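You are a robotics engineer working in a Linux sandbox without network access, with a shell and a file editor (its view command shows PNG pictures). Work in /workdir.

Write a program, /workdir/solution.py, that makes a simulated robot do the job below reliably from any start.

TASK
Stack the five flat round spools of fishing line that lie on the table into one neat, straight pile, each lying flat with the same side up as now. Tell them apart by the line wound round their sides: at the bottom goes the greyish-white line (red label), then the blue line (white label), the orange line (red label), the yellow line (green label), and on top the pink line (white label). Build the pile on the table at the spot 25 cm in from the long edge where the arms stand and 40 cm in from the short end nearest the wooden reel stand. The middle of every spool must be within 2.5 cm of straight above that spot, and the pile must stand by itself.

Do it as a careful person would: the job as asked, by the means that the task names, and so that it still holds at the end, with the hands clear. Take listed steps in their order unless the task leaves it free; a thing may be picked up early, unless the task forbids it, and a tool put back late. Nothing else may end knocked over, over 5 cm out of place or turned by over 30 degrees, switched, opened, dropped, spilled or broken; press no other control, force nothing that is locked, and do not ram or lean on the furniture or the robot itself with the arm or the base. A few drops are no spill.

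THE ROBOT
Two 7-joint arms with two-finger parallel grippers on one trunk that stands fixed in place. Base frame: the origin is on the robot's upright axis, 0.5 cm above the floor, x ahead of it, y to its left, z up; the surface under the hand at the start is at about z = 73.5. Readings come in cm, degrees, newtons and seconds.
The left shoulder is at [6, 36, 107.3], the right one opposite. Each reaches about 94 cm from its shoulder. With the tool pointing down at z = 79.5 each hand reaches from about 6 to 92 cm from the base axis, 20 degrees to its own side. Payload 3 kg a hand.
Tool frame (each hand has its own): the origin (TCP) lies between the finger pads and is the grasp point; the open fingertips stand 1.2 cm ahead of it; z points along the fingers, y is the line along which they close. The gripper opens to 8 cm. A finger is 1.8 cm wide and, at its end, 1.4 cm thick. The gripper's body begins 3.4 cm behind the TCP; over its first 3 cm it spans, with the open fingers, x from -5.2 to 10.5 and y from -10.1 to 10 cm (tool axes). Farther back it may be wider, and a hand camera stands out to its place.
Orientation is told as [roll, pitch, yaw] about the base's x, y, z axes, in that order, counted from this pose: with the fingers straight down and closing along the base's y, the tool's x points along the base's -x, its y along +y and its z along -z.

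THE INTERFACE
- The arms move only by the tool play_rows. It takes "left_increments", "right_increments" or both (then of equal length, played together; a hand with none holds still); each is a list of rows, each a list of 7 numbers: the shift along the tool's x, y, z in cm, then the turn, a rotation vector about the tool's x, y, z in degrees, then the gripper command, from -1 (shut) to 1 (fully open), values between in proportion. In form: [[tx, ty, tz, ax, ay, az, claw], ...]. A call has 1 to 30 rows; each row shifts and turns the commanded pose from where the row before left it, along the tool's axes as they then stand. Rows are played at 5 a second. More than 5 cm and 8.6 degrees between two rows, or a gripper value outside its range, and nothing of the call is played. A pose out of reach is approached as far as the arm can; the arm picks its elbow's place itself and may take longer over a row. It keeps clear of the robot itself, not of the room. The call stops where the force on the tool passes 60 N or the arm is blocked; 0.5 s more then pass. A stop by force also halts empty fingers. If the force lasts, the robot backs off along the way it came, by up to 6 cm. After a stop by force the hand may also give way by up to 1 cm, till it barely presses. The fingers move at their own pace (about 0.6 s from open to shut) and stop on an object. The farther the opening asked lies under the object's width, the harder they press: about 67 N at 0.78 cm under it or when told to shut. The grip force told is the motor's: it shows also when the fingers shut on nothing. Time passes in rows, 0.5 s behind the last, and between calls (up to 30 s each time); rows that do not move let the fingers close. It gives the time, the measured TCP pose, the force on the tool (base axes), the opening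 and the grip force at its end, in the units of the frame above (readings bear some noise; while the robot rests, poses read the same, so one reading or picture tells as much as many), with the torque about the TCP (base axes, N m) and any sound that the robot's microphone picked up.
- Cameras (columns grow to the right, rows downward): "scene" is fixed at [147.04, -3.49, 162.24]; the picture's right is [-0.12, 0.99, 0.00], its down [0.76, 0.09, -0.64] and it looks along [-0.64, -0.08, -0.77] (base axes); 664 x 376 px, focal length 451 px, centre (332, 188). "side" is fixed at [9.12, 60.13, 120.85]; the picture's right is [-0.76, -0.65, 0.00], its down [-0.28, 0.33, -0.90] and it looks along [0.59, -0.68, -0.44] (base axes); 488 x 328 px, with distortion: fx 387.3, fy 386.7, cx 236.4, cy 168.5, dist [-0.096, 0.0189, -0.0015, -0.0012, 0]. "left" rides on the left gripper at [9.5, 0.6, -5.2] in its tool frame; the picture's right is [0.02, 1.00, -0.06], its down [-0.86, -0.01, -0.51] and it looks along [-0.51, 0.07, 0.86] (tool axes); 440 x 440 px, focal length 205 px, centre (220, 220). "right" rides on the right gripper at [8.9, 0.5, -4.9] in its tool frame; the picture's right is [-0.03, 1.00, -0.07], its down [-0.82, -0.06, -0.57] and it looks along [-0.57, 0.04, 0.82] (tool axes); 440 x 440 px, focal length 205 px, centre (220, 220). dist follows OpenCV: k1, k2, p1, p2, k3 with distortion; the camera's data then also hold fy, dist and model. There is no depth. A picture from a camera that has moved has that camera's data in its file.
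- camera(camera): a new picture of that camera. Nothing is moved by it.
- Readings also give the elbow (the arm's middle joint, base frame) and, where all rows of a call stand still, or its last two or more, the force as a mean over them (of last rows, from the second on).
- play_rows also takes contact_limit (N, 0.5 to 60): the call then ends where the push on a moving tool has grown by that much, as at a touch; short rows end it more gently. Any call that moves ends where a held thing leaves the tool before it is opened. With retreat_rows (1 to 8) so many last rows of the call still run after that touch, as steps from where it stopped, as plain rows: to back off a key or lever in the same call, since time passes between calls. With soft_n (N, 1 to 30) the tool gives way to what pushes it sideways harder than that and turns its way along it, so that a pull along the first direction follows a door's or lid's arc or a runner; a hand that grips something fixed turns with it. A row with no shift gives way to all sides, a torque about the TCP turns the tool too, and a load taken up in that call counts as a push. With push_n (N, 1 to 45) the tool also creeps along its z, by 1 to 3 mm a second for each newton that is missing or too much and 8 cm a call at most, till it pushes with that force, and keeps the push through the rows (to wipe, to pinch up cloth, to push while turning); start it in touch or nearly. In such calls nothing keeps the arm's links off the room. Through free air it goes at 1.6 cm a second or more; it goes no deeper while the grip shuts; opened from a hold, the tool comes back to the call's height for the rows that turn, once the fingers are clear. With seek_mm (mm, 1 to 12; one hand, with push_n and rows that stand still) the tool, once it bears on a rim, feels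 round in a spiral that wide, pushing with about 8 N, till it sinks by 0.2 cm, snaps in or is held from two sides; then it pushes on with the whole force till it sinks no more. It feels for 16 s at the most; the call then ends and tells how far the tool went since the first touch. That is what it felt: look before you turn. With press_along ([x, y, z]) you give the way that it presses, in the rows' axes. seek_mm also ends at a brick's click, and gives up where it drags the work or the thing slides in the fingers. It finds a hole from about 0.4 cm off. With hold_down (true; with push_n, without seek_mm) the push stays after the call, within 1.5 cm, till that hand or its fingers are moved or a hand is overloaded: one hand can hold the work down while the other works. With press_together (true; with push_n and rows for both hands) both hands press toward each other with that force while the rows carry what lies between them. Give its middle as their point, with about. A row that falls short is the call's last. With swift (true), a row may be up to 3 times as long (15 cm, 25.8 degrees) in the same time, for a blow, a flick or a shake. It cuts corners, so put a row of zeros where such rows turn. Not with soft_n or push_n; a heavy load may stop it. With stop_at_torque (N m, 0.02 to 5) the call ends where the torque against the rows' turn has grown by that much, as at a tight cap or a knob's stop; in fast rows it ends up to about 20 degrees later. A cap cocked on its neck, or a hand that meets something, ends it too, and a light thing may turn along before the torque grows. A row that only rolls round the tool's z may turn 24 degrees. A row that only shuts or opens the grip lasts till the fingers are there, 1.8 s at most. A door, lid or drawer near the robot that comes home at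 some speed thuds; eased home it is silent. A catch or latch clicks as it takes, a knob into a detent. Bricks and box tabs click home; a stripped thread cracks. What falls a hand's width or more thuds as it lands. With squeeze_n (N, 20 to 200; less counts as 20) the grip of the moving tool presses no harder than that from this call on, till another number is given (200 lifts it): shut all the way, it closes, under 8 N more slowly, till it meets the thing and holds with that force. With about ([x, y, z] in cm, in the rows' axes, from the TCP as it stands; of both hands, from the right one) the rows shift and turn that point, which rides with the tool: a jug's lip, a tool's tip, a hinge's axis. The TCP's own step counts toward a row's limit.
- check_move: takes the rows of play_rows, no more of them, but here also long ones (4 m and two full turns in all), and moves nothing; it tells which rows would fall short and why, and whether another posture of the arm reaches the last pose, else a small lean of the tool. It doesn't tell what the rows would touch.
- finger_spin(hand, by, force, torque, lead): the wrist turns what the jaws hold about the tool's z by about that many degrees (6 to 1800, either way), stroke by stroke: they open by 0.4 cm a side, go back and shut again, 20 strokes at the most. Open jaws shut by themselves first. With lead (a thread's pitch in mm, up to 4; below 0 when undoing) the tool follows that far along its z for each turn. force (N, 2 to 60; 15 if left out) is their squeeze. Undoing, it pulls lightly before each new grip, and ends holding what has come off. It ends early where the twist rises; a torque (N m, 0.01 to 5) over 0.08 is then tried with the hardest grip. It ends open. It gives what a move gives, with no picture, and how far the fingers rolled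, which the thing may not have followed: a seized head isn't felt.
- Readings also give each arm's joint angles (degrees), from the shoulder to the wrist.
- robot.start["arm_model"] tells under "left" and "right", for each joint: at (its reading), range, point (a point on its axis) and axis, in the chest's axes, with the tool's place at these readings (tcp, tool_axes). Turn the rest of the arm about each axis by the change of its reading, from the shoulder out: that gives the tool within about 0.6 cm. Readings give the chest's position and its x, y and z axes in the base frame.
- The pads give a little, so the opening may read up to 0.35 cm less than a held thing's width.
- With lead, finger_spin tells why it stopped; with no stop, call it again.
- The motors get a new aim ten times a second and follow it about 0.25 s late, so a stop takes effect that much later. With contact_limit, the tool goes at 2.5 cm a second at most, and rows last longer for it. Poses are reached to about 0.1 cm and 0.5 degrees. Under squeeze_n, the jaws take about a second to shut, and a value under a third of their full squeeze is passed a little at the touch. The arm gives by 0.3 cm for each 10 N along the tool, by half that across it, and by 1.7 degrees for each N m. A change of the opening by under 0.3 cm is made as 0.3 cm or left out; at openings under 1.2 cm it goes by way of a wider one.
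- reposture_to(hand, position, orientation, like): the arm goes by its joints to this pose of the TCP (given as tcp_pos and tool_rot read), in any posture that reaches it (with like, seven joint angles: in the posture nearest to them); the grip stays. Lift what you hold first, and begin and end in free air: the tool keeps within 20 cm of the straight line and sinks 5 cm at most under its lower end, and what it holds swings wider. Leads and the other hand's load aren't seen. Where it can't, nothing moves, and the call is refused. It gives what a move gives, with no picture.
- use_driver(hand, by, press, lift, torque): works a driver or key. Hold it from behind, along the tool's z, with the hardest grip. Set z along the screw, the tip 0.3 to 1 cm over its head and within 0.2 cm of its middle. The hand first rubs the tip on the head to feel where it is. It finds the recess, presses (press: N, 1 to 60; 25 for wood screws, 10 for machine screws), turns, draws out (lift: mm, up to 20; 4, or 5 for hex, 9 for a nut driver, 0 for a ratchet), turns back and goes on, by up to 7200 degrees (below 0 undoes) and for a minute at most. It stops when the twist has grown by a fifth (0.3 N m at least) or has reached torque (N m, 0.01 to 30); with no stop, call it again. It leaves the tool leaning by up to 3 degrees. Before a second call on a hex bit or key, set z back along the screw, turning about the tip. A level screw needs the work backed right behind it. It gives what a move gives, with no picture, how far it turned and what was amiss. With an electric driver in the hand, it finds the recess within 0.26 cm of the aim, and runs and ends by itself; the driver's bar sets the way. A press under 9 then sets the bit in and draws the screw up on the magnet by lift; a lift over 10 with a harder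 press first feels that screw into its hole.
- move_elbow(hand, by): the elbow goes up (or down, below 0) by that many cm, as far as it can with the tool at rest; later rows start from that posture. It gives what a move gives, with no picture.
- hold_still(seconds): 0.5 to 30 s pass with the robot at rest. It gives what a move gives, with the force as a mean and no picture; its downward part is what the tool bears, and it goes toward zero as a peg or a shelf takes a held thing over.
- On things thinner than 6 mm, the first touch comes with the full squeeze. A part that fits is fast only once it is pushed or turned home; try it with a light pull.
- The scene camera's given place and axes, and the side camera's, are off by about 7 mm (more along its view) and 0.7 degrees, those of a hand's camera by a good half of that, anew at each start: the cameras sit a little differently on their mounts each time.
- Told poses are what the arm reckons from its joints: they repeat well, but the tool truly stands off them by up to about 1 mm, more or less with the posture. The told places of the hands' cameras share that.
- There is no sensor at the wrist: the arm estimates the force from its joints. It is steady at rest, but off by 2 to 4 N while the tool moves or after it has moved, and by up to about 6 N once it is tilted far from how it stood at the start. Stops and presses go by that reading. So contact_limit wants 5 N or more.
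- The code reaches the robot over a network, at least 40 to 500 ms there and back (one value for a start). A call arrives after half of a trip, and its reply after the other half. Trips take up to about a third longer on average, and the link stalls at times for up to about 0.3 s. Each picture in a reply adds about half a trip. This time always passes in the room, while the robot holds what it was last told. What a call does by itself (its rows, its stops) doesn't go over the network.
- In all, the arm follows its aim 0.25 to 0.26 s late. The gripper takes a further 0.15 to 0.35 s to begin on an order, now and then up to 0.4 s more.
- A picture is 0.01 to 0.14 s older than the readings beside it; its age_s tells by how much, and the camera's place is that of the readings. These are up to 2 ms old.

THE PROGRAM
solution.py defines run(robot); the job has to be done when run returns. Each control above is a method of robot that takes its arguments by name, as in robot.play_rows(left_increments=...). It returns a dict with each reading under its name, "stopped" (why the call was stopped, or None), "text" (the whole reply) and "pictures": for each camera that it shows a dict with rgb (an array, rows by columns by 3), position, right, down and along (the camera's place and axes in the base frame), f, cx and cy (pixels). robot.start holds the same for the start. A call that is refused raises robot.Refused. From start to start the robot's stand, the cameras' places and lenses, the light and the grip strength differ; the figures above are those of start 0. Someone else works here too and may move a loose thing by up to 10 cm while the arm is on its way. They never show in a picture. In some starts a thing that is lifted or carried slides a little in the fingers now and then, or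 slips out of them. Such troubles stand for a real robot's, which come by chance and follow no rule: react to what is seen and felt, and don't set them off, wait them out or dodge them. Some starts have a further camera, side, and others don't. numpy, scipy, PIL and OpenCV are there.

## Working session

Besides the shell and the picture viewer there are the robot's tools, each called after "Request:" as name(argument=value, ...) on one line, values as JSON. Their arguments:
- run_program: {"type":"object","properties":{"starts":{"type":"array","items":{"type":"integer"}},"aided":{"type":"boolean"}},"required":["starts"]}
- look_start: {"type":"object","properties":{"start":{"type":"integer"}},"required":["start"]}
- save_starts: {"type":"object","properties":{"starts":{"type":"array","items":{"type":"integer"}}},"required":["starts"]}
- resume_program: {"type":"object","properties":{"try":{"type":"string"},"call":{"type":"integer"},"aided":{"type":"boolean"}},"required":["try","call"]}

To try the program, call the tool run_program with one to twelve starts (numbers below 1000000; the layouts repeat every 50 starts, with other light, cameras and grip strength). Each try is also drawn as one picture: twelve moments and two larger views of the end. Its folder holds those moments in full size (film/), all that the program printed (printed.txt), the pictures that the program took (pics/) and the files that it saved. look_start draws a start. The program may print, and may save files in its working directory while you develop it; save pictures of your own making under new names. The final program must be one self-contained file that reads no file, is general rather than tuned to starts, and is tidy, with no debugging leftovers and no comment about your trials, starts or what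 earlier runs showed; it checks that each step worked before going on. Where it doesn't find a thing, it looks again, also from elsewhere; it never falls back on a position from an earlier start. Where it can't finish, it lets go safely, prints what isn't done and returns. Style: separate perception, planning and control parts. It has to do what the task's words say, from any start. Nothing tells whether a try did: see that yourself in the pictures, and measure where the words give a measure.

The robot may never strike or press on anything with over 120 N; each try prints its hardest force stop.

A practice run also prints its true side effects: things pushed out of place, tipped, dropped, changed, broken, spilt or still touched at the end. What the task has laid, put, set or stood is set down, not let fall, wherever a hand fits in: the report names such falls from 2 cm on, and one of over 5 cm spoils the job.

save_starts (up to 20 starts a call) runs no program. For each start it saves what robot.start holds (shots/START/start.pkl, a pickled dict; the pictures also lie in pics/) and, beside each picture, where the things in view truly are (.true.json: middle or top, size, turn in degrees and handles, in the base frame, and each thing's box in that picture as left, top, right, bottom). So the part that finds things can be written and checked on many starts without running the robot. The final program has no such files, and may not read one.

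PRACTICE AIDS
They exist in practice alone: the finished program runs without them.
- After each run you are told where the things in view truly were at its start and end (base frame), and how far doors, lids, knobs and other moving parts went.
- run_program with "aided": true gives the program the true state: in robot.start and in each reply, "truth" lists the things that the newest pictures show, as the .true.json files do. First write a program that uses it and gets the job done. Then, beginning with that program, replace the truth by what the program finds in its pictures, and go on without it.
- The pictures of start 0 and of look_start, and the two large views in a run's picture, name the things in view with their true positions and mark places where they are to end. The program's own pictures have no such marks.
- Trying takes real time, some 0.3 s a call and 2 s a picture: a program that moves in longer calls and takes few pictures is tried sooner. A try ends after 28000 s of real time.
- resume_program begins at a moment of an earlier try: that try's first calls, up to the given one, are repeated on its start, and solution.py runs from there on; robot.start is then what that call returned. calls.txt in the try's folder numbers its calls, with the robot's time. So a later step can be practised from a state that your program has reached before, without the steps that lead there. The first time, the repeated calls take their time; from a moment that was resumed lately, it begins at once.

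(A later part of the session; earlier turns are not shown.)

Request:
run_program(starts=[0,1,2,5,6,7,8,11,16,21,31,45], aided=true)

```text
start 0: the program ran to its end; ended at 147 s after 103 calls; force stops 0; side effects: none; picture: runs/007_start0/film.png
truly, at the start (base frame, cm): mono line spool middle [62.6, 11.9, 74.7], turned -97.0 degrees; right table end top [82.6, -7.9, 73.5], turned -93.0 degrees; mono line spool middle [64.8, 24.5, 74.7], turned -87.0 degrees; mono line spool middle [76.8, 14.9, 74.7], turned -99.0 degrees; braid line spool middle [57.2, -22.8, 74.7], turned -105.0 degrees; mono line spool middle [71.3, -22.5, 74.7], turned -109.0 degrees; tackle box latch middle [79.1, -27.5, 76.6], turned to -0.0 degrees (shut 0.0, open 80.0); small sinker middle [83.1, -20.0, 74.6], turned 0.0 degrees; lid middle [94.0, 19.4, 88.1], turned -51.0 degrees; big sinker middle [83.0, -7.3, 74.4], turned -95.0 degrees; big sinker middle [82.2, -3.3, 74.4], turned -89.0 degrees; small sinker middle [86.7, -20.3, 74.6], turned -7.0 degrees; tackle box lid middle [88.0, -28.4, 77.8], turned to -0.0 degrees (shut 0.0, open 115.0); fishing float middle [82.1, -37.7, 75.4], turned -96.0 degrees; penetrating oil can middle [94.0, 19.4, 81.2], turned -51.0 degrees; take-up spool middle [78.4, 49.6, 81.9], turned -23.0 degrees
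truly, at the end (base frame, cm): mono line spool middle [67.9, -5.0, 74.7], turned -118.0 degrees; right table end top [82.6, -7.9, 73.5], turned -93.0 degrees; mono line spool middle [67.8, -5.1, 77.1], turned -86.0 degrees; mono line spool middle [67.9, -5.2, 79.5], turned -100.0 degrees; braid line spool middle [67.8, -5.1, 81.9], turned -105.0 degrees; mono line spool middle [67.7, -5.0, 84.3], turned -109.0 degrees; big sinker middle [82.2, -3.3, 74.4], turned -89.0 degrees; big sinker middle [83.0, -7.3, 74.4], turned -95.0 degrees; small sinker middle [83.1, -20.0, 74.6], turned 0.0 degrees; tackle box latch middle [79.1, -27.5, 76.6], turned to -0.0 degrees (shut 0.0, open 80.0); small sinker middle [86.7, -20.3, 74.6], turned -7.0 degrees; small sinker middle [90.4, -20.8, 74.6], turned 0.0 degrees; tackle box lid middle [88.0, -28.4, 77.8], turned to -0.0 degrees (shut 0.0, open 115.0); fishing float middle [95.3, -12.6, 75.0], turned -103.0 degrees; tackle box middle [88.0, -28.5, 75.5], turned -96.0 degrees; small sinker middle [94.0, -21.1, 74.6], turned -13.0 degrees
truly, parts that move: tackle box latch turns from 0 (shut) to 80 (open) degrees: -0 at the start, -0 to -0 on the way, -0 at the end; tackle box lid turns from 0 (shut) to 115 (open) degrees: -0 at the start, -0 to -0 on the way, -0 at the end; line guide slides from -50 (shut) to 36 (open) mm: 0 at the start, 0 to 0 on the way, 0 at the end; motor shaft turns from 0 (shut) to 360 (open) degrees: -0 at the start, -0 to -0 on the way, -0 at the end; shoe lock screw turns from 0 (shut) to 180 (open) degrees: 0 at the start, 0 to 0 on the way, 0 at the end; counter wheel turns from 0 (shut) to 360 (open) degrees: -0 at the start, -0 to -0 on the way, -0 at the end; counter shoe slides from 0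 (shut) to 40 (open) mm: 0 at the start, 0 to 0 on the way, 0 at the end; reset button slides from 0 (shut) to 3 (open) mm: -0 at the start, -0 to -0 on the way, -0 at the end

start 1: the program ran to its end; ended at 109 s after 103 calls; force stops 0; side effects: none; picture: runs/007_start1/film.png
truly, at the start (base frame, cm): mono line spool middle [55.4, 17.7, 74.7], turned -76.0 degrees; right table end top [76.4, -0.4, 73.5], turned -91.0 degrees; mono line spool middle [55.7, 30.3, 74.7], turned -109.0 degrees; mono line spool middle [69.9, 21.3, 74.7], turned -98.0 degrees; braid line spool middle [51.3, -15.7, 74.7], turned -83.0 degrees; mono line spool middle [67.1, -15.2, 74.7], turned -72.0 degrees; lid middle [80.1, 36.4, 88.1], turned -178.0 degrees; penetrating oil can middle [80.1, 36.4, 81.2], turned -178.0 degrees; take-up spool middle [69.8, 56.9, 81.9], turned -21.0 degrees; tackle box latch middle [75.6, -19.9, 76.5], turned to -0.0 degrees (shut 0.0, open 80.0); line guide middle [78.7, 60.1, 83.6], slid to 0.0 (shut -5.0, open 3.6); fishing float middle [79.6, -29.6, 75.4], turned -91.0 degrees; tackle box lid middle [84.5, -19.8, 77.7], turned to -0.0 degrees (shut 0.0, open 115.0); small sinker middle [78.9, -12.0, 74.5], turned 6.0 degrees; fishing float middle [84.3, -27.3, 75.4], turned -91.0 degrees; small sinker middle [82.5, -12.0, 74.5], turned 0.0 degrees
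truly, at the end (base frame, cm): mono line spool middle [61.5, 1.8, 74.7], turned -97.0 degrees; right table end top [76.4, -0.4, 73.5], turned -91.0 degrees; mono line spool middle [61.4, 1.8, 77.1], turned -108.0 degrees; mono line spool middle [61.5, 1.8, 79.5], turned -99.0 degrees; braid line spool middle [61.5, 1.9, 81.9], turned -82.0 degrees; mono line spool middle [62.1, 1.8, 84.3], turned -75.0 degrees; big sinker middle [75.7, 4.1, 74.3], turned -88.0 degrees; big sinker middle [76.7, 0.2, 74.3], turned -94.0 degrees; small sinker middle [78.9, -12.0, 74.5], turned 6.0 degrees; tackle box latch middle [75.6, -19.9, 76.5], turned to -0.0 degrees (shut 0.0, open 80.0); small sinker middle [82.5, -12.0, 74.5], turned 0.0 degrees; small sinker middle [86.2, -12.1, 74.5], turned 7.0 degrees; fishing float middle [89.2, -4.4, 75.0], turned -62.0 degrees; tackle box lid middle [84.5, -19.8, 77.7], turned to -0.0 degrees (shut 0.0, open 115.0); take-up spool middle [69.8, 56.9, 81.9], turned -21.0 degrees; tackle box middle [84.6, -20.0, 75.4], turned -91.0 degrees
truly, parts that move: tackle box latch turns from 0 (shut) to 80 (open) degrees: -0 at the start, -0 to -0 on the way, -0 at the end; line guide slides from -50 (shut) to 36 (open) mm: 0 at the start, 0 to 0 on the way, 0 at the end; tackle box lid turns from 0 (shut) to 115 (open) degrees: -0 at the start, -0 to -0 on the way, -0 at the end; counter shoe slides from 0 (shut) to 40 (open) mm: 0 at the start, 0 to 0 on the way, 0 at the end; counter wheel turns from 0 (shut) to 360 (open) degrees: -0 at the start, -0 to -0 on the way, -0 at the end; shoe lock screw turns from 0 (shut) to 180 (open) degrees: 0 at the start, 0 to 0 on the way, 0 at the end

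start 2: the program ran to its end; ended at 109 s after 105 calls; force stops 0; side effects: none; picture: runs/007_start2/film.png
truly, at the start (base frame, cm): mono line spool middle [65.0, 19.3, 75.6], turned -80.0 degrees; right table end top [84.7, 2.8, 74.4], turned -87.0 degrees; mono line spool middle [63.3, 31.6, 75.6], turned -104.0 degrees; mono line spool middle [74.4, 24.5, 75.6], turned -93.0 degrees; braid line spool middle [60.8, -15.0, 75.6], turned -103.0 degrees; mono line spool middle [75.7, -12.9, 75.6], turned -107.0 degrees; tackle box latch middle [86.3, -14.7, 77.4], turned to -0.0 degrees (shut 0.0, open 80.0); lid middle [57.6, 52.6, 95.4], turned -173.0 degrees; water bottle middle [57.6, 52.6, 85.0], turned -173.0 degrees; fishing float middle [88.7, -24.9, 76.3], turned -100.0 degrees; small sinker middle [90.7, -7.5, 75.4], turned -4.0 degrees; big sinker middle [85.0, 3.3, 75.2], turned -92.0 degrees; tackle box lid middle [95.0, -16.1, 78.6], turned to -0.0 degrees (shut 0.0, open 115.0); lid middle [81.1, 39.3, 90.1], turned -39.0 degrees; big sinker middle [83.8, 7.2, 75.2], turned -86.0 degrees; fishing float middle [93.7, -23.4, 76.3], turned -100.0 degrees
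truly, at the end (base frame, cm): mono line spool middle [69.5, 4.0, 75.6], turned -100.0 degrees; right table end top [84.7, 2.8, 74.4], turned -87.0 degrees; mono line spool middle [69.5, 4.0, 78.0], turned -103.0 degrees; mono line spool middle [69.6, 4.0, 80.4], turned -93.0 degrees; braid line spool middle [69.6, 4.0, 82.8], turned -101.0 degrees; mono line spool middle [69.6, 4.1, 85.2], turned -108.0 degrees; lid middle [57.6, 52.6, 95.4], turned -173.0 degrees; big sinker middle [83.8, 7.2, 75.2], turned -86.0 degrees; big sinker middle [85.0, 3.3, 75.2], turned -92.0 degrees; water bottle middle [57.6, 52.6, 85.0], turned -173.0 degrees; tackle box latch middle [86.3, -14.7, 77.4], turned to -0.0 degrees (shut 0.0, open 80.0); small sinker middle [90.7, -7.5, 75.4], turned -4.0 degrees; small sinker middle [94.3, -8.1, 75.4], turned -10.0 degrees; fishing float middle [96.8, -0.2, 75.9], turned -39.0 degrees; lid middle [81.1, 39.3, 90.1], turned -39.0 degrees; tackle box lid middle [95.0, -16.1, 78.6], turned to -0.0 degrees (shut 0.0, open 115.0)
truly, parts that move: tackle box latch turns from 0 (shut) to 80 (open) degrees: -0 at the start, -0 to -0 on the way, -0 at the end; tackle box lid turns from 0 (shut) to 115 (open) degrees: -0 at the start, -0 to -0 on the way, -0 at the end; line guide slides from -50 (shut) to 36 (open) mm: 0 at the start, 0 to 0 on the way, 0 at the end; counter shoe slides from 0 (shut) to 40 (open) mm: 0 at the start, 0 to 0 on the way, 0 at the end; counter wheel turns from 0 (shut) to 360 (open) degrees: -0 at the start, -0 to -0 on the way, -0 at the end; shoe lock screw turns from 0 (shut) to 180 (open) degrees: 0 at the start, 0 to 0 on the way, 0 at the end

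start 5: the program ran to its end; ended at 143 s after 115 calls; force stops 0; side effects: none; picture: runs/007_start5/film.png
truly, at the start (base frame, cm): mono line spool middle [65.9, 9.6, 75.5], turned -80.0 degrees; right table end top [84.3, -10.0, 74.3], turned -92.0 degrees; mono line spool middle [64.6, 21.2, 75.5], turned -92.0 degrees; mono line spool middle [76.3, 11.6, 75.5], turned -91.0 degrees; braid line spool middle [58.9, -24.7, 75.5], turned -105.0 degrees; mono line spool middle [72.9, -26.6, 75.5], turned -99.0 degrees; tackle box latch middle [81.2, -31.9, 77.3], turned to -0.0 degrees (shut 0.0, open 80.0); small sinker middle [83.5, -24.1, 75.4], turned 12.0 degrees; small sinker middle [87.0, -23.7, 75.4], turned 6.0 degrees; tackle box lid middle [89.7, -31.0, 78.4], turned to -0.0 degrees (shut 0.0, open 115.0); big sinker middle [84.7, -9.4, 75.1], turned -94.0 degrees; small sinker middle [90.6, -23.5, 75.4], turned 12.0 degrees; big sinker middle [83.8, -5.5, 75.1], turned -89.0 degrees; fishing float middle [86.0, -40.8, 76.2], turned -85.0 degrees; tackle box middle [89.8, -31.1, 76.2], turned -85.0 degrees; fishing float middle [90.2, -38.2, 76.2], turned -85.0 degrees
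truly, at the end (base frame, cm): mono line spool middle [70.1, -7.5, 75.5], turned -105.0 degrees; right table end top [84.3, -10.0, 74.3], turned -92.0 degrees; mono line spool middle [69.5, -7.5, 77.9], turned -93.0 degrees; mono line spool middle [69.5, -7.5, 80.3], turned -92.0 degrees; braid line spool middle [69.3, -7.5, 82.7], turned -105.0 degrees; mono line spool middle [69.5, -7.5, 85.1], turned -101.0 degrees; big sinker middle [83.8, -5.5, 75.1], turned -89.0 degrees; big sinker middle [84.7, -9.4, 75.1], turned -94.0 degrees; lid middle [91.0, 4.0, 90.1], turned 145.0 degrees; small sinker middle [83.5, -24.1, 75.4], turned 12.0 degrees; penetrating oil can middle [91.0, 4.0, 82.6], turned 145.0 degrees; small sinker middle [87.0, -23.7, 75.4], turned 6.0 degrees; tackle box latch middle [81.2, -31.9, 77.3], turned to -0.0 degrees (shut 0.0, open 80.0); small sinker middle [90.6, -23.5, 75.4], turned 12.0 degrees; fishing float middle [96.0, -14.9, 75.9], turned -87.0 degrees; tackle box lid middle [89.7, -31.0, 78.4], turned to -0.0 degrees (shut 0.0, open 115.0)
truly, parts that move: tackle box latch turns from 0 (shut) to 80 (open) degrees: -0 at the start, -0 to -0 on the way, -0 at the end; tackle box lid turns from 0 (shut) to 115 (open) degrees: -0 at the start, -0 to -0 on the way, -0 at the end; line guide slides from -50 (shut) to 36 (open) mm: 0 at the start, 0 to 0 on the way, 0 at the end; spool axle turns from 0 (shut) to 360 (open) degrees: 0 at the start, 0 to 0 on the way, 0 at the end; motor shaft turns from 0 (shut) to 360 (open) degrees: -0 at the start, -0 to -0 on the way, -0 at the end; counter shoe slides from 0 (shut) to 40 (open) mm: 0 at the start, 0 to 0 on the way, 0 at the end; counter wheel turns from 0 (shut) to 360 (open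) degrees: -0 at the start, -0 to -0 on the way, -0 at the end; shoe lock screw turns from 0 (shut) to 180 (open) degrees: 0 at the start, 0 to 0 on the way, 0 at the end

start 6: the program ran to its end; ended at 132 s after 118 calls; force stops 0; side effects: none; picture: runs/007_start6/film.png
truly, at the start (base frame, cm): mono line spool middle [55.5, 12.1, 75.2], turned -74.0 degrees; right table end top [74.9, -7.7, 74.0], turned -93.0 degrees; mono line spool middle [56.4, 23.0, 75.2], turned -111.0 degrees; mono line spool middle [68.4, 13.9, 75.2], turned -105.0 degrees; braid line spool middle [49.6, -23.2, 75.2], turned -83.0 degrees; mono line spool middle [62.7, -23.2, 75.2], turned -86.0 degrees; tackle box latch middle [72.5, -30.4, 77.1], turned to -0.0 degrees (shut 0.0, open 80.0); small sinker middle [75.6, -22.5, 75.0], turned 7.0 degrees; tackle box lid middle [81.4, -30.2, 78.2], turned to -0.0 degrees (shut 0.0, open 115.0); small sinker middle [79.1, -22.5, 75.0], turned 1.0 degrees; take-up spool middle [70.2, 49.8, 82.4], turned -23.0 degrees; small sinker middle [82.9, -22.5, 75.0], turned 8.0 degrees; tackle box middle [81.4, -30.4, 75.9], turned -90.0 degrees; fishing float middle [76.6, -40.0, 75.9], turned -90.0 degrees; big sinker middle [75.4, -7.1, 74.8], turned -94.0 degrees; fishing float middle [81.3, -37.7, 75.9], turned -90.0 degrees
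truly, at the end (base frame, cm): mono line spool middle [67.2, 16.4, 75.2], turned -84.0 degrees; right table end top [74.9, -7.7, 74.0], turned -93.0 degrees; mono line spool middle [64.8, 28.6, 75.2], turned -118.0 degrees; mono line spool middle [75.5, 13.3, 75.2], turned -118.0 degrees; braid line spool middle [49.6, -23.2, 75.2], turned -83.0 degrees; mono line spool middle [62.7, -23.2, 75.2], turned -86.0 degrees; lid middle [86.1, 4.3, 95.0], turned -1.0 degrees; water bottle middle [86.1, 4.3, 84.6], turned -1.0 degrees; big sinker middle [74.5, -3.1, 74.8], turned -88.0 degrees; big sinker middle [75.4, -7.1, 74.8], turned -94.0 degrees; empty spool middle [96.0, 4.2, 78.8], turned -43.0 degrees; take-up spool middle [70.2, 49.8, 82.4], turned -23.0 degrees; empty spool middle [93.6, -5.1, 78.8], turned -139.0 degrees; fishing float middle [86.9, -12.3, 75.5], turned -42.0 degrees; counter wheel middle [89.9, 45.2, 81.8], turned to -0.0 degrees (shut 0.0, open 360.0); counter shoe middle [89.1, 45.9, 78.5], slid to 0.0 (shut 0.0, open 4.0)
truly, parts that move: tackle box latch turns from 0 (shut) to 80 (open) degrees: -0 at the start, -0 to -0 on the way, -0 at the end; tackle box lid turns from 0 (shut) to 115 (open) degrees: -0 at the start, -0 to -0 on the way, -0 at the end; line guide slides from -50 (shut) to 36 (open) mm: 0 at the start, 0 to 0 on the way, 0 at the end; spool axle turns from 0 (shut) to 360 (open) degrees: 0 at the start, 0 to 0 on the way, 0 at the end; counter wheel turns from 0 (shut) to 360 (open) degrees: -0 at the start, -0 to -0 on the way, -0 at the end; shoe lock screw turns from 0 (shut) to 180 (open) degrees: 0 at the start, 0 to 0 on the way, 0 at the end; counter shoe slides from 0 (shut) to 40 (open) mm: 0 at the start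, 0 to 0 on the way, 0 at the end

start 7: the program ran to its end; ended at 169 s after 113 calls; force stops 0; side effects: none; picture: runs/007_start7/film.png
truly, at the start (base frame, cm): mono line spool middle [58.7, 14.1, 75.7], turned -93.0 degrees; right table end top [81.1, -0.8, 74.5], turned -85.0 degrees; mono line spool middle [58.0, 29.5, 75.7], turned -70.0 degrees; mono line spool middle [72.0, 20.3, 75.7], turned -95.0 degrees; braid line spool middle [58.4, -20.3, 75.7], turned -83.0 degrees; mono line spool middle [73.9, -17.3, 75.7], turned -98.0 degrees; tackle box latch middle [82.8, -20.2, 77.4], turned to -0.0 degrees (shut 0.0, open 80.0); small sinker middle [85.1, -12.4, 75.5], turned 12.0 degrees; big sinker middle [81.5, -0.1, 75.3], turned -85.0 degrees; big sinker middle [80.0, 3.8, 75.3], turned -80.0 degrees; small sinker middle [88.5, -12.0, 75.5], turned 6.0 degrees; fishing float middle [87.6, -29.0, 76.4], turned -85.0 degrees; tackle box lid middle [91.3, -19.2, 78.5], turned to -0.0 degrees (shut 0.0, open 115.0)
truly, at the end (base frame, cm): mono line spool middle [66.1, -0.2, 75.7], turned -113.0 degrees; right table end top [81.1, -0.8, 74.5], turned -85.0 degrees; mono line spool middle [66.1, -0.2, 78.1], turned -72.0 degrees; mono line spool middle [66.1, -0.2, 80.5], turned -97.0 degrees; braid line spool middle [66.1, -0.2, 82.9], turned -81.0 degrees; mono line spool middle [66.1, -0.3, 85.3], turned -101.0 degrees; big sinker middle [80.0, 3.8, 75.3], turned -80.0 degrees; big sinker middle [81.5, -0.1, 75.3], turned -85.0 degrees; small sinker middle [85.1, -12.4, 75.5], turned 12.0 degrees; tackle box latch middle [82.8, -20.2, 77.4], turned to -0.0 degrees (shut 0.0, open 80.0); small sinker middle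 [88.5, -12.0, 75.5], turned 6.0 degrees; small sinker middle [92.1, -11.8, 75.5], turned 12.0 degrees; fishing float middle [94.0, -2.6, 76.0], turned -142.0 degrees; take-up spool middle [68.6, 55.5, 82.9], turned -15.0 degrees; tackle box lid middle [91.3, -19.2, 78.5], turned to -0.0 degrees (shut 0.0, open 115.0); tackle box middle [91.4, -19.4, 76.3], turned -85.0 degrees
truly, parts that move: tackle box latch turns from 0 (shut) to 80 (open) degrees: -0 at the start, -0 to -0 on the way, -0 at the end; tackle box lid turns from 0 (shut) to 115 (open) degrees: -0 at the start, -0 to -0 on the way, -0 at the end; line guide slides from -50 (shut) to 36 (open) mm: 0 at the start, 0 to 0 on the way, 0 at the end; shoe lock screw turns from 0 (shut) to 180 (open) degrees: 0 at the start, 0 to 0 on the way, 0 at the end; counter wheel turns from 0 (shut) to 360 (open) degrees: -0 at the start, -0 to -0 on the way, -0 at the end; counter shoe slides from 0 (shut) to 40 (open) mm: 0 at the start, 0 to 0 on the way, 0 at the end; reset button slides from 0 (shut) to 3 (open) mm: -0 at the start, -0 to -0 on the way, -0 at the end

start 8: the program ran to its end; ended at 159 s after 118 calls; force stops 0; side effects: none; picture: runs/007_start8/film.png
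truly, at the start (base frame, cm): mono line spool middle [57.3, 18.7, 75.2], turned -91.0 degrees; right table end top [79.8, 3.4, 74.0], turned -83.0 degrees; mono line spool middle [56.7, 32.8, 75.2], turned -86.0 degrees; mono line spool middle [68.1, 23.8, 75.2], turned -83.0 degrees; braid line spool middle [58.7, -15.7, 75.2], turned -103.0 degrees; mono line spool middle [72.6, -13.7, 75.2], turned -80.0 degrees; lid middle [67.5, 44.3, 88.9], turned -78.0 degrees; tackle box latch middle [81.8, -16.0, 77.0], turned to -0.0 degrees (shut 0.0, open 80.0); penetrating oil can middle [67.5, 44.3, 81.9], turned -78.0 degrees; small sinker middle [84.0, -7.8, 75.0], turned 13.0 degrees; big sinker middle [80.1, 4.1, 74.9], turned -86.0 degrees; small sinker middle [87.5, -7.4, 75.0], turned 7.0 degrees; big sinker middle [78.6, 7.9, 74.9], turned -80.0 degrees; tackle box lid middle [90.4, -14.8, 78.2], turned to -0.0 degrees (shut 0.0, open 115.0); fishing float middle [86.9, -24.9, 75.9], turned -83.0 degrees; tackle box middle [90.5, -14.9, 75.9], turned -83.0 degrees
truly, at the end (base frame, cm): mono line spool middle [71.4, 23.7, 75.2], turned -85.0 degrees; right table end top [79.8, 3.4, 74.0], turned -83.0 degrees; mono line spool middle [56.7, 32.8, 75.2], turned -86.0 degrees; mono line spool middle [79.2, 27.7, 75.2], turned -84.0 degrees; braid line spool middle [58.7, -15.7, 75.2], turned -103.0 degrees; mono line spool middle [72.6, -13.7, 75.2], turned -80.0 degrees; lid middle [67.5, 44.3, 88.9], turned -78.0 degrees; penetrating oil can middle [67.5, 44.3, 81.9], turned -78.0 degrees; big sinker middle [78.6, 7.9, 74.9], turned -80.0 degrees; big sinker middle [80.1, 4.1, 74.9], turned -86.0 degrees; empty spool middle [96.8, 19.7, 78.8], turned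 -91.0 degrees; empty spool middle [98.7, 10.2, 78.8], turned -43.0 degrees; fishing float middle [93.0, 1.8, 75.5], turned -116.0 degrees; small sinker middle [84.0, -7.8, 75.0], turned 13.0 degrees; take-up spool middle [65.9, 59.4, 82.4], turned -13.0 degrees; small sinker middle [87.5, -7.4, 75.0], turned 7.0 degrees
truly, parts that move: tackle box latch turns from 0 (shut) to 80 (open) degrees: -0 at the start, -0 to -0 on the way, -0 at the end; tackle box lid turns from 0 (shut) to 115 (open) degrees: -0 at the start, -0 to -0 on the way, -0 at the end

start 11: the program ran to its end; ended at 159 s after 130 calls; force stops 0; side effects: none; picture: runs/007_start11/film.png
truly, at the start (base frame, cm): mono line spool middle [62.5, 9.2, 74.4], turned -85.0 degrees; right table end top [80.1, -10.4, 73.2], turned -95.0 degrees; mono line spool middle [62.5, 21.3, 74.4], turned -105.0 degrees; mono line spool middle [74.3, 11.5, 74.4], turned -77.0 degrees; braid line spool middle [55.6, -24.5, 74.4], turned -110.0 degrees; mono line spool middle [69.7, -25.7, 74.4], turned -84.0 degrees; lid middle [71.4, 35.9, 94.2], turned -22.0 degrees; water bottle middle [71.4, 35.9, 83.8], turned -22.0 degrees; tackle box latch middle [77.9, -29.8, 76.2], turned to -0.0 degrees (shut 0.0, open 80.0); take-up spool middle [78.1, 47.2, 81.6], turned -25.0 degrees; small sinker middle [81.6, -22.3, 74.2], turned 3.0 degrees; fishing float middle [81.1, -39.7, 75.1], turned -95.0 degrees; tackle box lid middle [86.7, -30.5, 77.4], turned to -0.0 degrees (shut 0.0, open 115.0); motor shaft middle [80.1, 51.4, 81.6], turned to -0.0 degrees (shut 0.0, open 360.0); small sinker middle [85.2, -22.6, 74.2], turned -4.0 degrees; tackle box middle [86.8, -30.6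, 75.1], turned -95.0 degrees
truly, at the end (base frame, cm): mono line spool middle [65.4, -7.2, 74.4], turned -92.0 degrees; right table end top [80.1, -10.4, 73.2], turned -95.0 degrees; mono line spool middle [65.5, -7.2, 76.8], turned -94.0 degrees; mono line spool middle [81.8, 14.0, 74.4], turned -97.0 degrees; braid line spool middle [55.6, -24.5, 74.4], turned -110.0 degrees; mono line spool middle [69.7, -25.7, 74.4], turned -84.0 degrees; big sinker middle [79.8, -5.9, 74.0], turned -92.0 degrees; big sinker middle [80.5, -9.9, 74.0], turned -97.0 degrees; small sinker middle [81.6, -22.3, 74.2], turned 3.0 degrees; tackle box latch middle [77.9, -29.8, 76.2], turned to -0.0 degrees (shut 0.0, open 80.0); small sinker middle [85.2, -22.6, 74.2], turned -4.0 degrees; small sinker middle [88.9, -23.0, 74.2], turned 3.0 degrees; fishing float middle [91.7, -15.0, 74.7], turned -90.0 degrees; tackle box lid middle [86.7, -30.5, 77.4], turned to -0.0 degrees (shut 0.0, open 115.0); tackle box middle [86.8, -30.6, 75.1], turned -95.0 degrees; small sinker middle [92.4, -23.2, 74.2], turned -10.0 degrees
truly, parts that move: tackle box latch turns from 0 (shut) to 80 (open) degrees: -0 at the start, -0 to -0 on the way, -0 at the end; tackle box lid turns from 0 (shut) to 115 (open) degrees: -0 at the start, -0 to -0 on the way, -0 at the end; motor shaft turns from 0 (shut) to 360 (open) degrees: -0 at the start, -0 to -0 on the way, -0 at the end; line guide slides from -50 (shut) to 36 (open) mm: 0 at the start, 0 to 0 on the way, 0 at the end; spool axle turns from 0 (shut) to 360 (open) degrees: 0 at the start, 0 to 0 on the way, 0 at the end; shoe lock screw turns from 0 (shut) to 180 (open) degrees: 0 at the start, 0 to 0 on the way, 0 at the end; counter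 shoe slides from 0 (shut) to 40 (open) mm: 0 at the start, 0 to 0 on the way, 0 at the end; counter wheel turns from 0 (shut) to 360 (open) degrees: -0 at the start, -0 to -0 on the way, -0 at the end

start 16: the program ran to its end; ended at 114 s after 105 calls; force stops 0; side effects: none; picture: runs/007_start16/film.png
truly, at the start (base frame, cm): mono line spool middle [56.0, 17.0, 75.7], turned -82.0 degrees; right table end top [75.6, 0.1, 74.5], turned -90.0 degrees; mono line spool middle [55.7, 31.9, 75.7], turned -75.0 degrees; mono line spool middle [67.0, 22.4, 75.7], turned -79.0 degrees; braid line spool middle [51.0, -16.4, 75.7], turned -99.0 degrees; mono line spool middle [66.3, -16.0, 75.7], turned -92.0 degrees; lid middle [42.0, 49.1, 89.3], turned -119.0 degrees; penetrating oil can middle [42.0, 49.1, 82.3], turned -119.0 degrees; lid middle [79.7, 25.9, 95.5], turned -80.0 degrees; tackle box latch middle [73.2, -17.2, 77.6], turned to -0.0 degrees (shut 0.0, open 80.0); take-up spool middle [68.2, 57.3, 82.9], turned -20.0 degrees; water bottle middle [79.7, 25.9, 85.1], turned -80.0 degrees; fishing float middle [74.5, -27.8, 76.4], turned -106.0 degrees; small sinker middle [78.7, -10.3, 75.5], turned -10.0 degrees; tackle box lid middle [82.0, -19.6, 78.8], turned to -0.0 degrees (shut 0.0, open 115.0); fishing float middle [79.7, -26.9, 76.4], turned -106.0 degrees
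truly, at the end (base frame, cm): mono line spool middle [60.6, 2.1, 75.7], turned -103.0 degrees; right table end top [75.6, 0.1, 74.5], turned -90.0 degrees; mono line spool middle [60.6, 2.1, 78.1], turned -75.0 degrees; mono line spool middle [60.6, 2.1, 80.5], turned -78.0 degrees; braid line spool middle [60.7, 2.0, 82.9], turned -100.0 degrees; mono line spool middle [60.8, 2.0, 85.3], turned -94.0 degrees; lid middle [42.0, 49.1, 89.3], turned -119.0 degrees; big sinker middle [74.9, 4.6, 75.4], turned -87.0 degrees; big sinker middle [75.9, 0.8, 75.4], turned -93.0 degrees; penetrating oil can middle [42.0, 49.1, 82.3], turned -119.0 degrees; tackle box latch middle [73.2, -17.2, 77.6], turned to -0.0 degrees (shut 0.0, open 80.0); small sinker middle [78.7, -10.3, 75.5], turned -10.0 degrees; lid middle [79.7, 25.9, 95.5], turned -80.0 degrees; small sinker middle [82.2, -11.3, 75.5], turned -16.0 degrees; water bottle middle [79.7, 25.9, 85.1], turned -80.0 degrees; fishing float middle [87.2, -4.2, 76.0], turned -103.0 degrees
truly, parts that move: tackle box latch turns from 0 (shut) to 80 (open) degrees: -0 at the start, -0 to -0 on the way, -0 at the end; tackle box lid turns from 0 (shut) to 115 (open) degrees: -0 at the start, -0 to -0 on the way, -0 at the end; line guide slides from -50 (shut) to 36 (open) mm: 0 at the start, 0 to 0 on the way, 0 at the end; shoe lock screw turns from 0 (shut) to 180 (open) degrees: 0 at the start, 0 to 0 on the way, 0 at the end; counter wheel turns from 0 (shut) to 360 (open) degrees: -0 at the start, -0 to -0 on the way, -0 at the end; counter shoe slides from 0 (shut) to 40 (open) mm: 0 at the start, 0 to 0 on the way, 0 at the end

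start 21: the program ran to its end; ended at 132 s after 124 calls; force stops 1, the hardest at 60 N; side effects: none; picture: runs/007_start21/film.png
truly, at the start (base frame, cm): mono line spool middle [57.6, 9.2, 76.0], turned -98.0 degrees; right table end top [76.6, -11.1, 74.8], turned -93.0 degrees; mono line spool middle [59.9, 20.7, 76.0], turned -104.0 degrees; mono line spool middle [68.5, 11.4, 76.0], turned -94.0 degrees; braid line spool middle [52.6, -25.8, 76.0], turned -89.0 degrees; mono line spool middle [66.3, -26.2, 76.0], turned -75.0 degrees; lid middle [79.7, 23.3, 95.8], turned -98.0 degrees; tackle box latch middle [73.8, -29.7, 77.9], turned to -0.0 degrees (shut 0.0, open 80.0); water bottle middle [79.7, 23.3, 85.5], turned -98.0 degrees; fishing float middle [75.1, -39.9, 76.7], turned -106.0 degrees; take-up spool middle [72.8, 46.5, 83.2], turned -24.0 degrees; small sinker middle [79.0, -23.1, 75.9], turned -11.0 degrees; tackle box lid middle [82.3, -32.0, 79.0], turned to -0.0 degrees (shut 0.0, open 115.0); fishing float middle [80.1, -39.0, 76.7], turned -106.0 degrees; tackle box middle [82.3, -32.1, 76.7], turned -106.0 degrees; small sinker middle [82.4, -24.1, 75.9], turned -16.0 degrees
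truly, at the end (base frame, cm): mono line spool middle [62.0, -8.3, 76.0], turned -118.0 degrees; right table end top [76.6, -11.1, 74.8], turned -93.0 degrees; mono line spool middle [75.7, 20.6, 76.0], turned -105.0 degrees; mono line spool middle [71.6, 10.4, 76.0], turned -101.0 degrees; braid line spool middle [52.6, -25.8, 76.0], turned -89.0 degrees; mono line spool middle [66.3, -26.2, 76.0], turned -75.0 degrees; lid middle [82.2, 24.3, 95.8], turned -100.0 degrees; water bottle middle [82.2, 24.3, 85.5], turned -100.0 degrees; take-up spool middle [72.8, 46.5, 83.2], turned -24.0 degrees; shoe lock screw middle [89.8, 40.5, 78.6], turned to 0.0 degrees (shut 0.0, open 180.0); counter wheel middle [92.4, 41.6, 82.6], turned to -0.0 degrees (shut 0.0, open 360.0); line guide middle [81.8, 49.3, 85.0], slid to 0.0 (shut -5.0, open 3.6); big sinker middle [76.2, -6.4, 75.7], turned -89.0 degrees; counter shoe middle [91.6, 42.3, 79.4], slid to 0.0 (shut 0.0, open 4.0); line counter middle [92.8, 43.9, 81.9], turned -93.0 degrees; empty spool middle [97.6, 0.8, 79.7], turned -104.0 degrees
truly, parts that move: tackle box latch turns from 0 (shut) to 80 (open) degrees: -0 at the start, -0 to -0 on the way, -0 at the end; tackle box lid turns from 0 (shut) to 115 (open) degrees: -0 at the start, -0 to -0 on the way, -0 at the end; line guide slides from -50 (shut) to 36 (open) mm: 0 at the start, 0 to 0 on the way, 0 at the end; spool axle turns from 0 (shut) to 360 (open) degrees: 0 at the start, 0 to 0 on the way, 0 at the end; reset button slides from 0 (shut) to 3 (open) mm: -0 at the start, -0 to -0 on the way, -0 at the end; motor shaft turns from 0 (shut) to 360 (open) degrees: -0 at the start, -0 to -0 on the way, -0 at the end; counter wheel turns from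 0 (shut) to 360 (open) degrees: -0 at the start, -0 to -0 on the way, -0 at the end; shoe lock screw turns from 0 (shut) to 180 (open) degrees: 0 at the start, 0 to 0 on the way, 0 at the end

start 31: the program ran to its end; ended at 124 s after 101 calls; force stops 0; side effects: none; picture: runs/007_start31/film.png
truly, at the start (base frame, cm): mono line spool middle [58.9, 5.4, 75.2], turned -86.0 degrees; right table end top [77.9, -15.1, 74.0], turned -97.0 degrees; mono line spool middle [60.3, 17.5, 75.2], turned -84.0 degrees; mono line spool middle [72.5, 9.1, 75.2], turned -80.0 degrees; braid line spool middle [53.0, -29.0, 75.2], turned -86.0 degrees; mono line spool middle [65.1, -30.3, 75.2], turned -117.0 degrees; take-up spool middle [77.4, 42.6, 82.4], turned -27.0 degrees; lead line middle [80.6, 41.0, 83.4]; tackle box latch middle [75.0, -34.4, 77.1], turned to -0.0 degrees (shut 0.0, open 80.0); motor shaft middle [79.5, 46.8, 82.4], turned to -0.0 degrees (shut 0.0, open 360.0); small sinker middle [79.0, -26.7, 75.1], turned 1.0 degrees; line guide middle [86.6, 44.8, 84.1], slid to 0.0 (shut -5.0, open 3.6); big sinker middle [78.3, -14.6, 74.8], turned -99.0 degrees; big sinker middle [77.8, -10.5, 74.8], turned -93.0 degrees; small sinker middle [82.7, -27.1, 75.1], turned -5.0 degrees; shoe lock screw middle [94.1, 35.6, 77.7], turned to 0.0 degrees (shut 0.0, open 180.0)
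truly, at the end (base frame, cm): mono line spool middle [63.7, -11.2, 75.2], turned -105.0 degrees; right table end top [77.9, -15.1, 74.0], turned -97.0 degrees; mono line spool middle [63.5, -11.1, 77.6], turned -82.0 degrees; mono line spool middle [63.6, -11.3, 80.0], turned -79.0 degrees; braid line spool middle [63.5, -11.2, 82.4], turned -86.0 degrees; mono line spool middle [63.4, -11.2, 84.8], turned -116.0 degrees; big sinker middle [77.8, -10.5, 74.8], turned -93.0 degrees; big sinker middle [78.3, -14.6, 74.8], turned -99.0 degrees; small sinker middle [79.0, -26.7, 75.1], turned 1.0 degrees; tackle box latch middle [75.0, -34.4, 77.1], turned to -0.0 degrees (shut 0.0, open 80.0); small sinker middle [82.7, -27.1, 75.1], turned -5.0 degrees; small sinker middle [86.4, -27.6, 75.1], turned 1.0 degrees; fishing float middle [89.9, -20.2, 75.5], turned -143.0 degrees; tackle box lid middle [84.0, -35.3, 78.3], turned to -0.0 degrees (shut 0.0, open 115.0); tackle box middle [84.1, -35.4, 75.9], turned -97.0 degrees; small sinker middle [90.1, -27.9, 75.1], turned -12.0 degrees
truly, parts that move: tackle box latch turns from 0 (shut) to 80 (open) degrees: -0 at the start, -0 to -0 on the way, -0 at the end; motor shaft turns from 0 (shut) to 360 (open) degrees: -0 at the start, -0 to -0 on the way, -0 at the end; line guide slides from -50 (shut) to 36 (open) mm: 0 at the start, 0 to 0 on the way, 0 at the end; shoe lock screw turns from 0 (shut) to 180 (open) degrees: 0 at the start, 0 to 0 on the way, 0 at the end; spool axle turns from 0 (shut) to 360 (open) degrees: 0 at the start, 0 to 0 on the way, 0 at the end; tackle box lid turns from 0 (shut) to 115 (open) degrees: -0 at the start, -0 to -0 on the way, -0 at the end; reset button slides from 0 (shut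) to 3 (open) mm: -0 at the start, -0 to -0 on the way, -0 at the end; counter shoe slides from 0 (shut) to 40 (open) mm: 0 at the start, 0 to 0 on the way, 0 at the end

start 45: the program ran to its end; ended at 138 s after 124 calls; force stops 0; side effects: none; picture: runs/007_start45/film.png
truly, at the start (base frame, cm): mono line spool middle [60.9, 18.5, 74.9], turned -73.0 degrees; right table end top [81.3, -0.5, 73.7], turned -89.0 degrees; mono line spool middle [61.4, 30.3, 74.9], turned -78.0 degrees; mono line spool middle [73.9, 20.5, 74.9], turned -79.0 degrees; braid line spool middle [56.7, -17.3, 74.9], turned -71.0 degrees; mono line spool middle [70.2, -17.1, 74.9], turned -71.0 degrees; tackle box latch middle [80.2, -23.9, 76.7], turned to -0.0 degrees (shut 0.0, open 80.0); small sinker middle [83.1, -16.2, 74.8], turned 8.0 degrees; small sinker middle [86.5, -16.1, 74.8], turned 2.0 degrees; tackle box lid middle [88.8, -23.5, 77.8], turned to -0.0 degrees (shut 0.0, open 115.0); big sinker middle [81.6, 0.1, 74.6], turned -91.0 degrees; lid middle [87.3, 11.3, 94.7], turned -171.0 degrees; small sinker middle [90.2, -16.0, 74.8], turned 8.0 degrees; lid middle [79.6, 39.6, 89.9], turned 53.0 degrees; big sinker middle [80.5, 4.0, 74.6], turned -86.0 degrees; tackle box middle [88.9, -23.7, 75.6], turned -88.0 degrees
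truly, at the end (base frame, cm): mono line spool middle [66.3, 1.2, 74.9], turned -92.0 degrees; right table end top [81.3, -0.5, 73.7], turned -89.0 degrees; mono line spool middle [72.7, 30.7, 74.9], turned -77.0 degrees; mono line spool middle [73.9, 20.5, 74.9], turned -79.0 degrees; braid line spool middle [56.7, -17.3, 74.9], turned -71.0 degrees; mono line spool middle [70.2, -17.1, 74.9], turned -71.0 degrees; lid middle [79.6, 39.6, 89.9], turned 53.0 degrees; penetrating oil can middle [79.6, 39.6, 82.3], turned 53.0 degrees; lid middle [87.3, 11.3, 94.7], turned -171.0 degrees; take-up spool middle [72.7, 56.5, 82.1], turned -19.0 degrees; water bottle middle [87.3, 11.3, 84.4], turned -171.0 degrees; big sinker middle [80.5, 4.0, 74.6], turned -86.0 degrees; counter wheel middle [92.6, 53.2, 81.5], turned to -0.0 degrees (shut 0.0, open 360.0); counter shoe middle [91.8, 53.9, 78.3], slid to 0.0 (shut 0.0, open 4.0); line counter middle [92.8, 55.6, 80.8], turned -89.0 degrees; big sinker middle [81.6, 0.1, 74.6], turned -91.0 degrees
truly, parts that move: tackle box latch turns from 0 (shut) to 80 (open) degrees: -0 at the start, -0 to -0 on the way, -0 at the end; tackle box lid turns from 0 (shut) to 115 (open) degrees: -0 at the start, -0 to -0 on the way, -0 at the end; counter wheel turns from 0 (shut) to 360 (open) degrees: -0 at the start, -0 to -0 on the way, -0 at the end; counter shoe slides from 0 (shut) to 40 (open) mm: 0 at the start, 0 to 0 on the way, 0 at the end; line guide slides from -50 (shut) to 36 (open) mm: 0 at the start, 0 to 0 on the way, 0 at the end
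```

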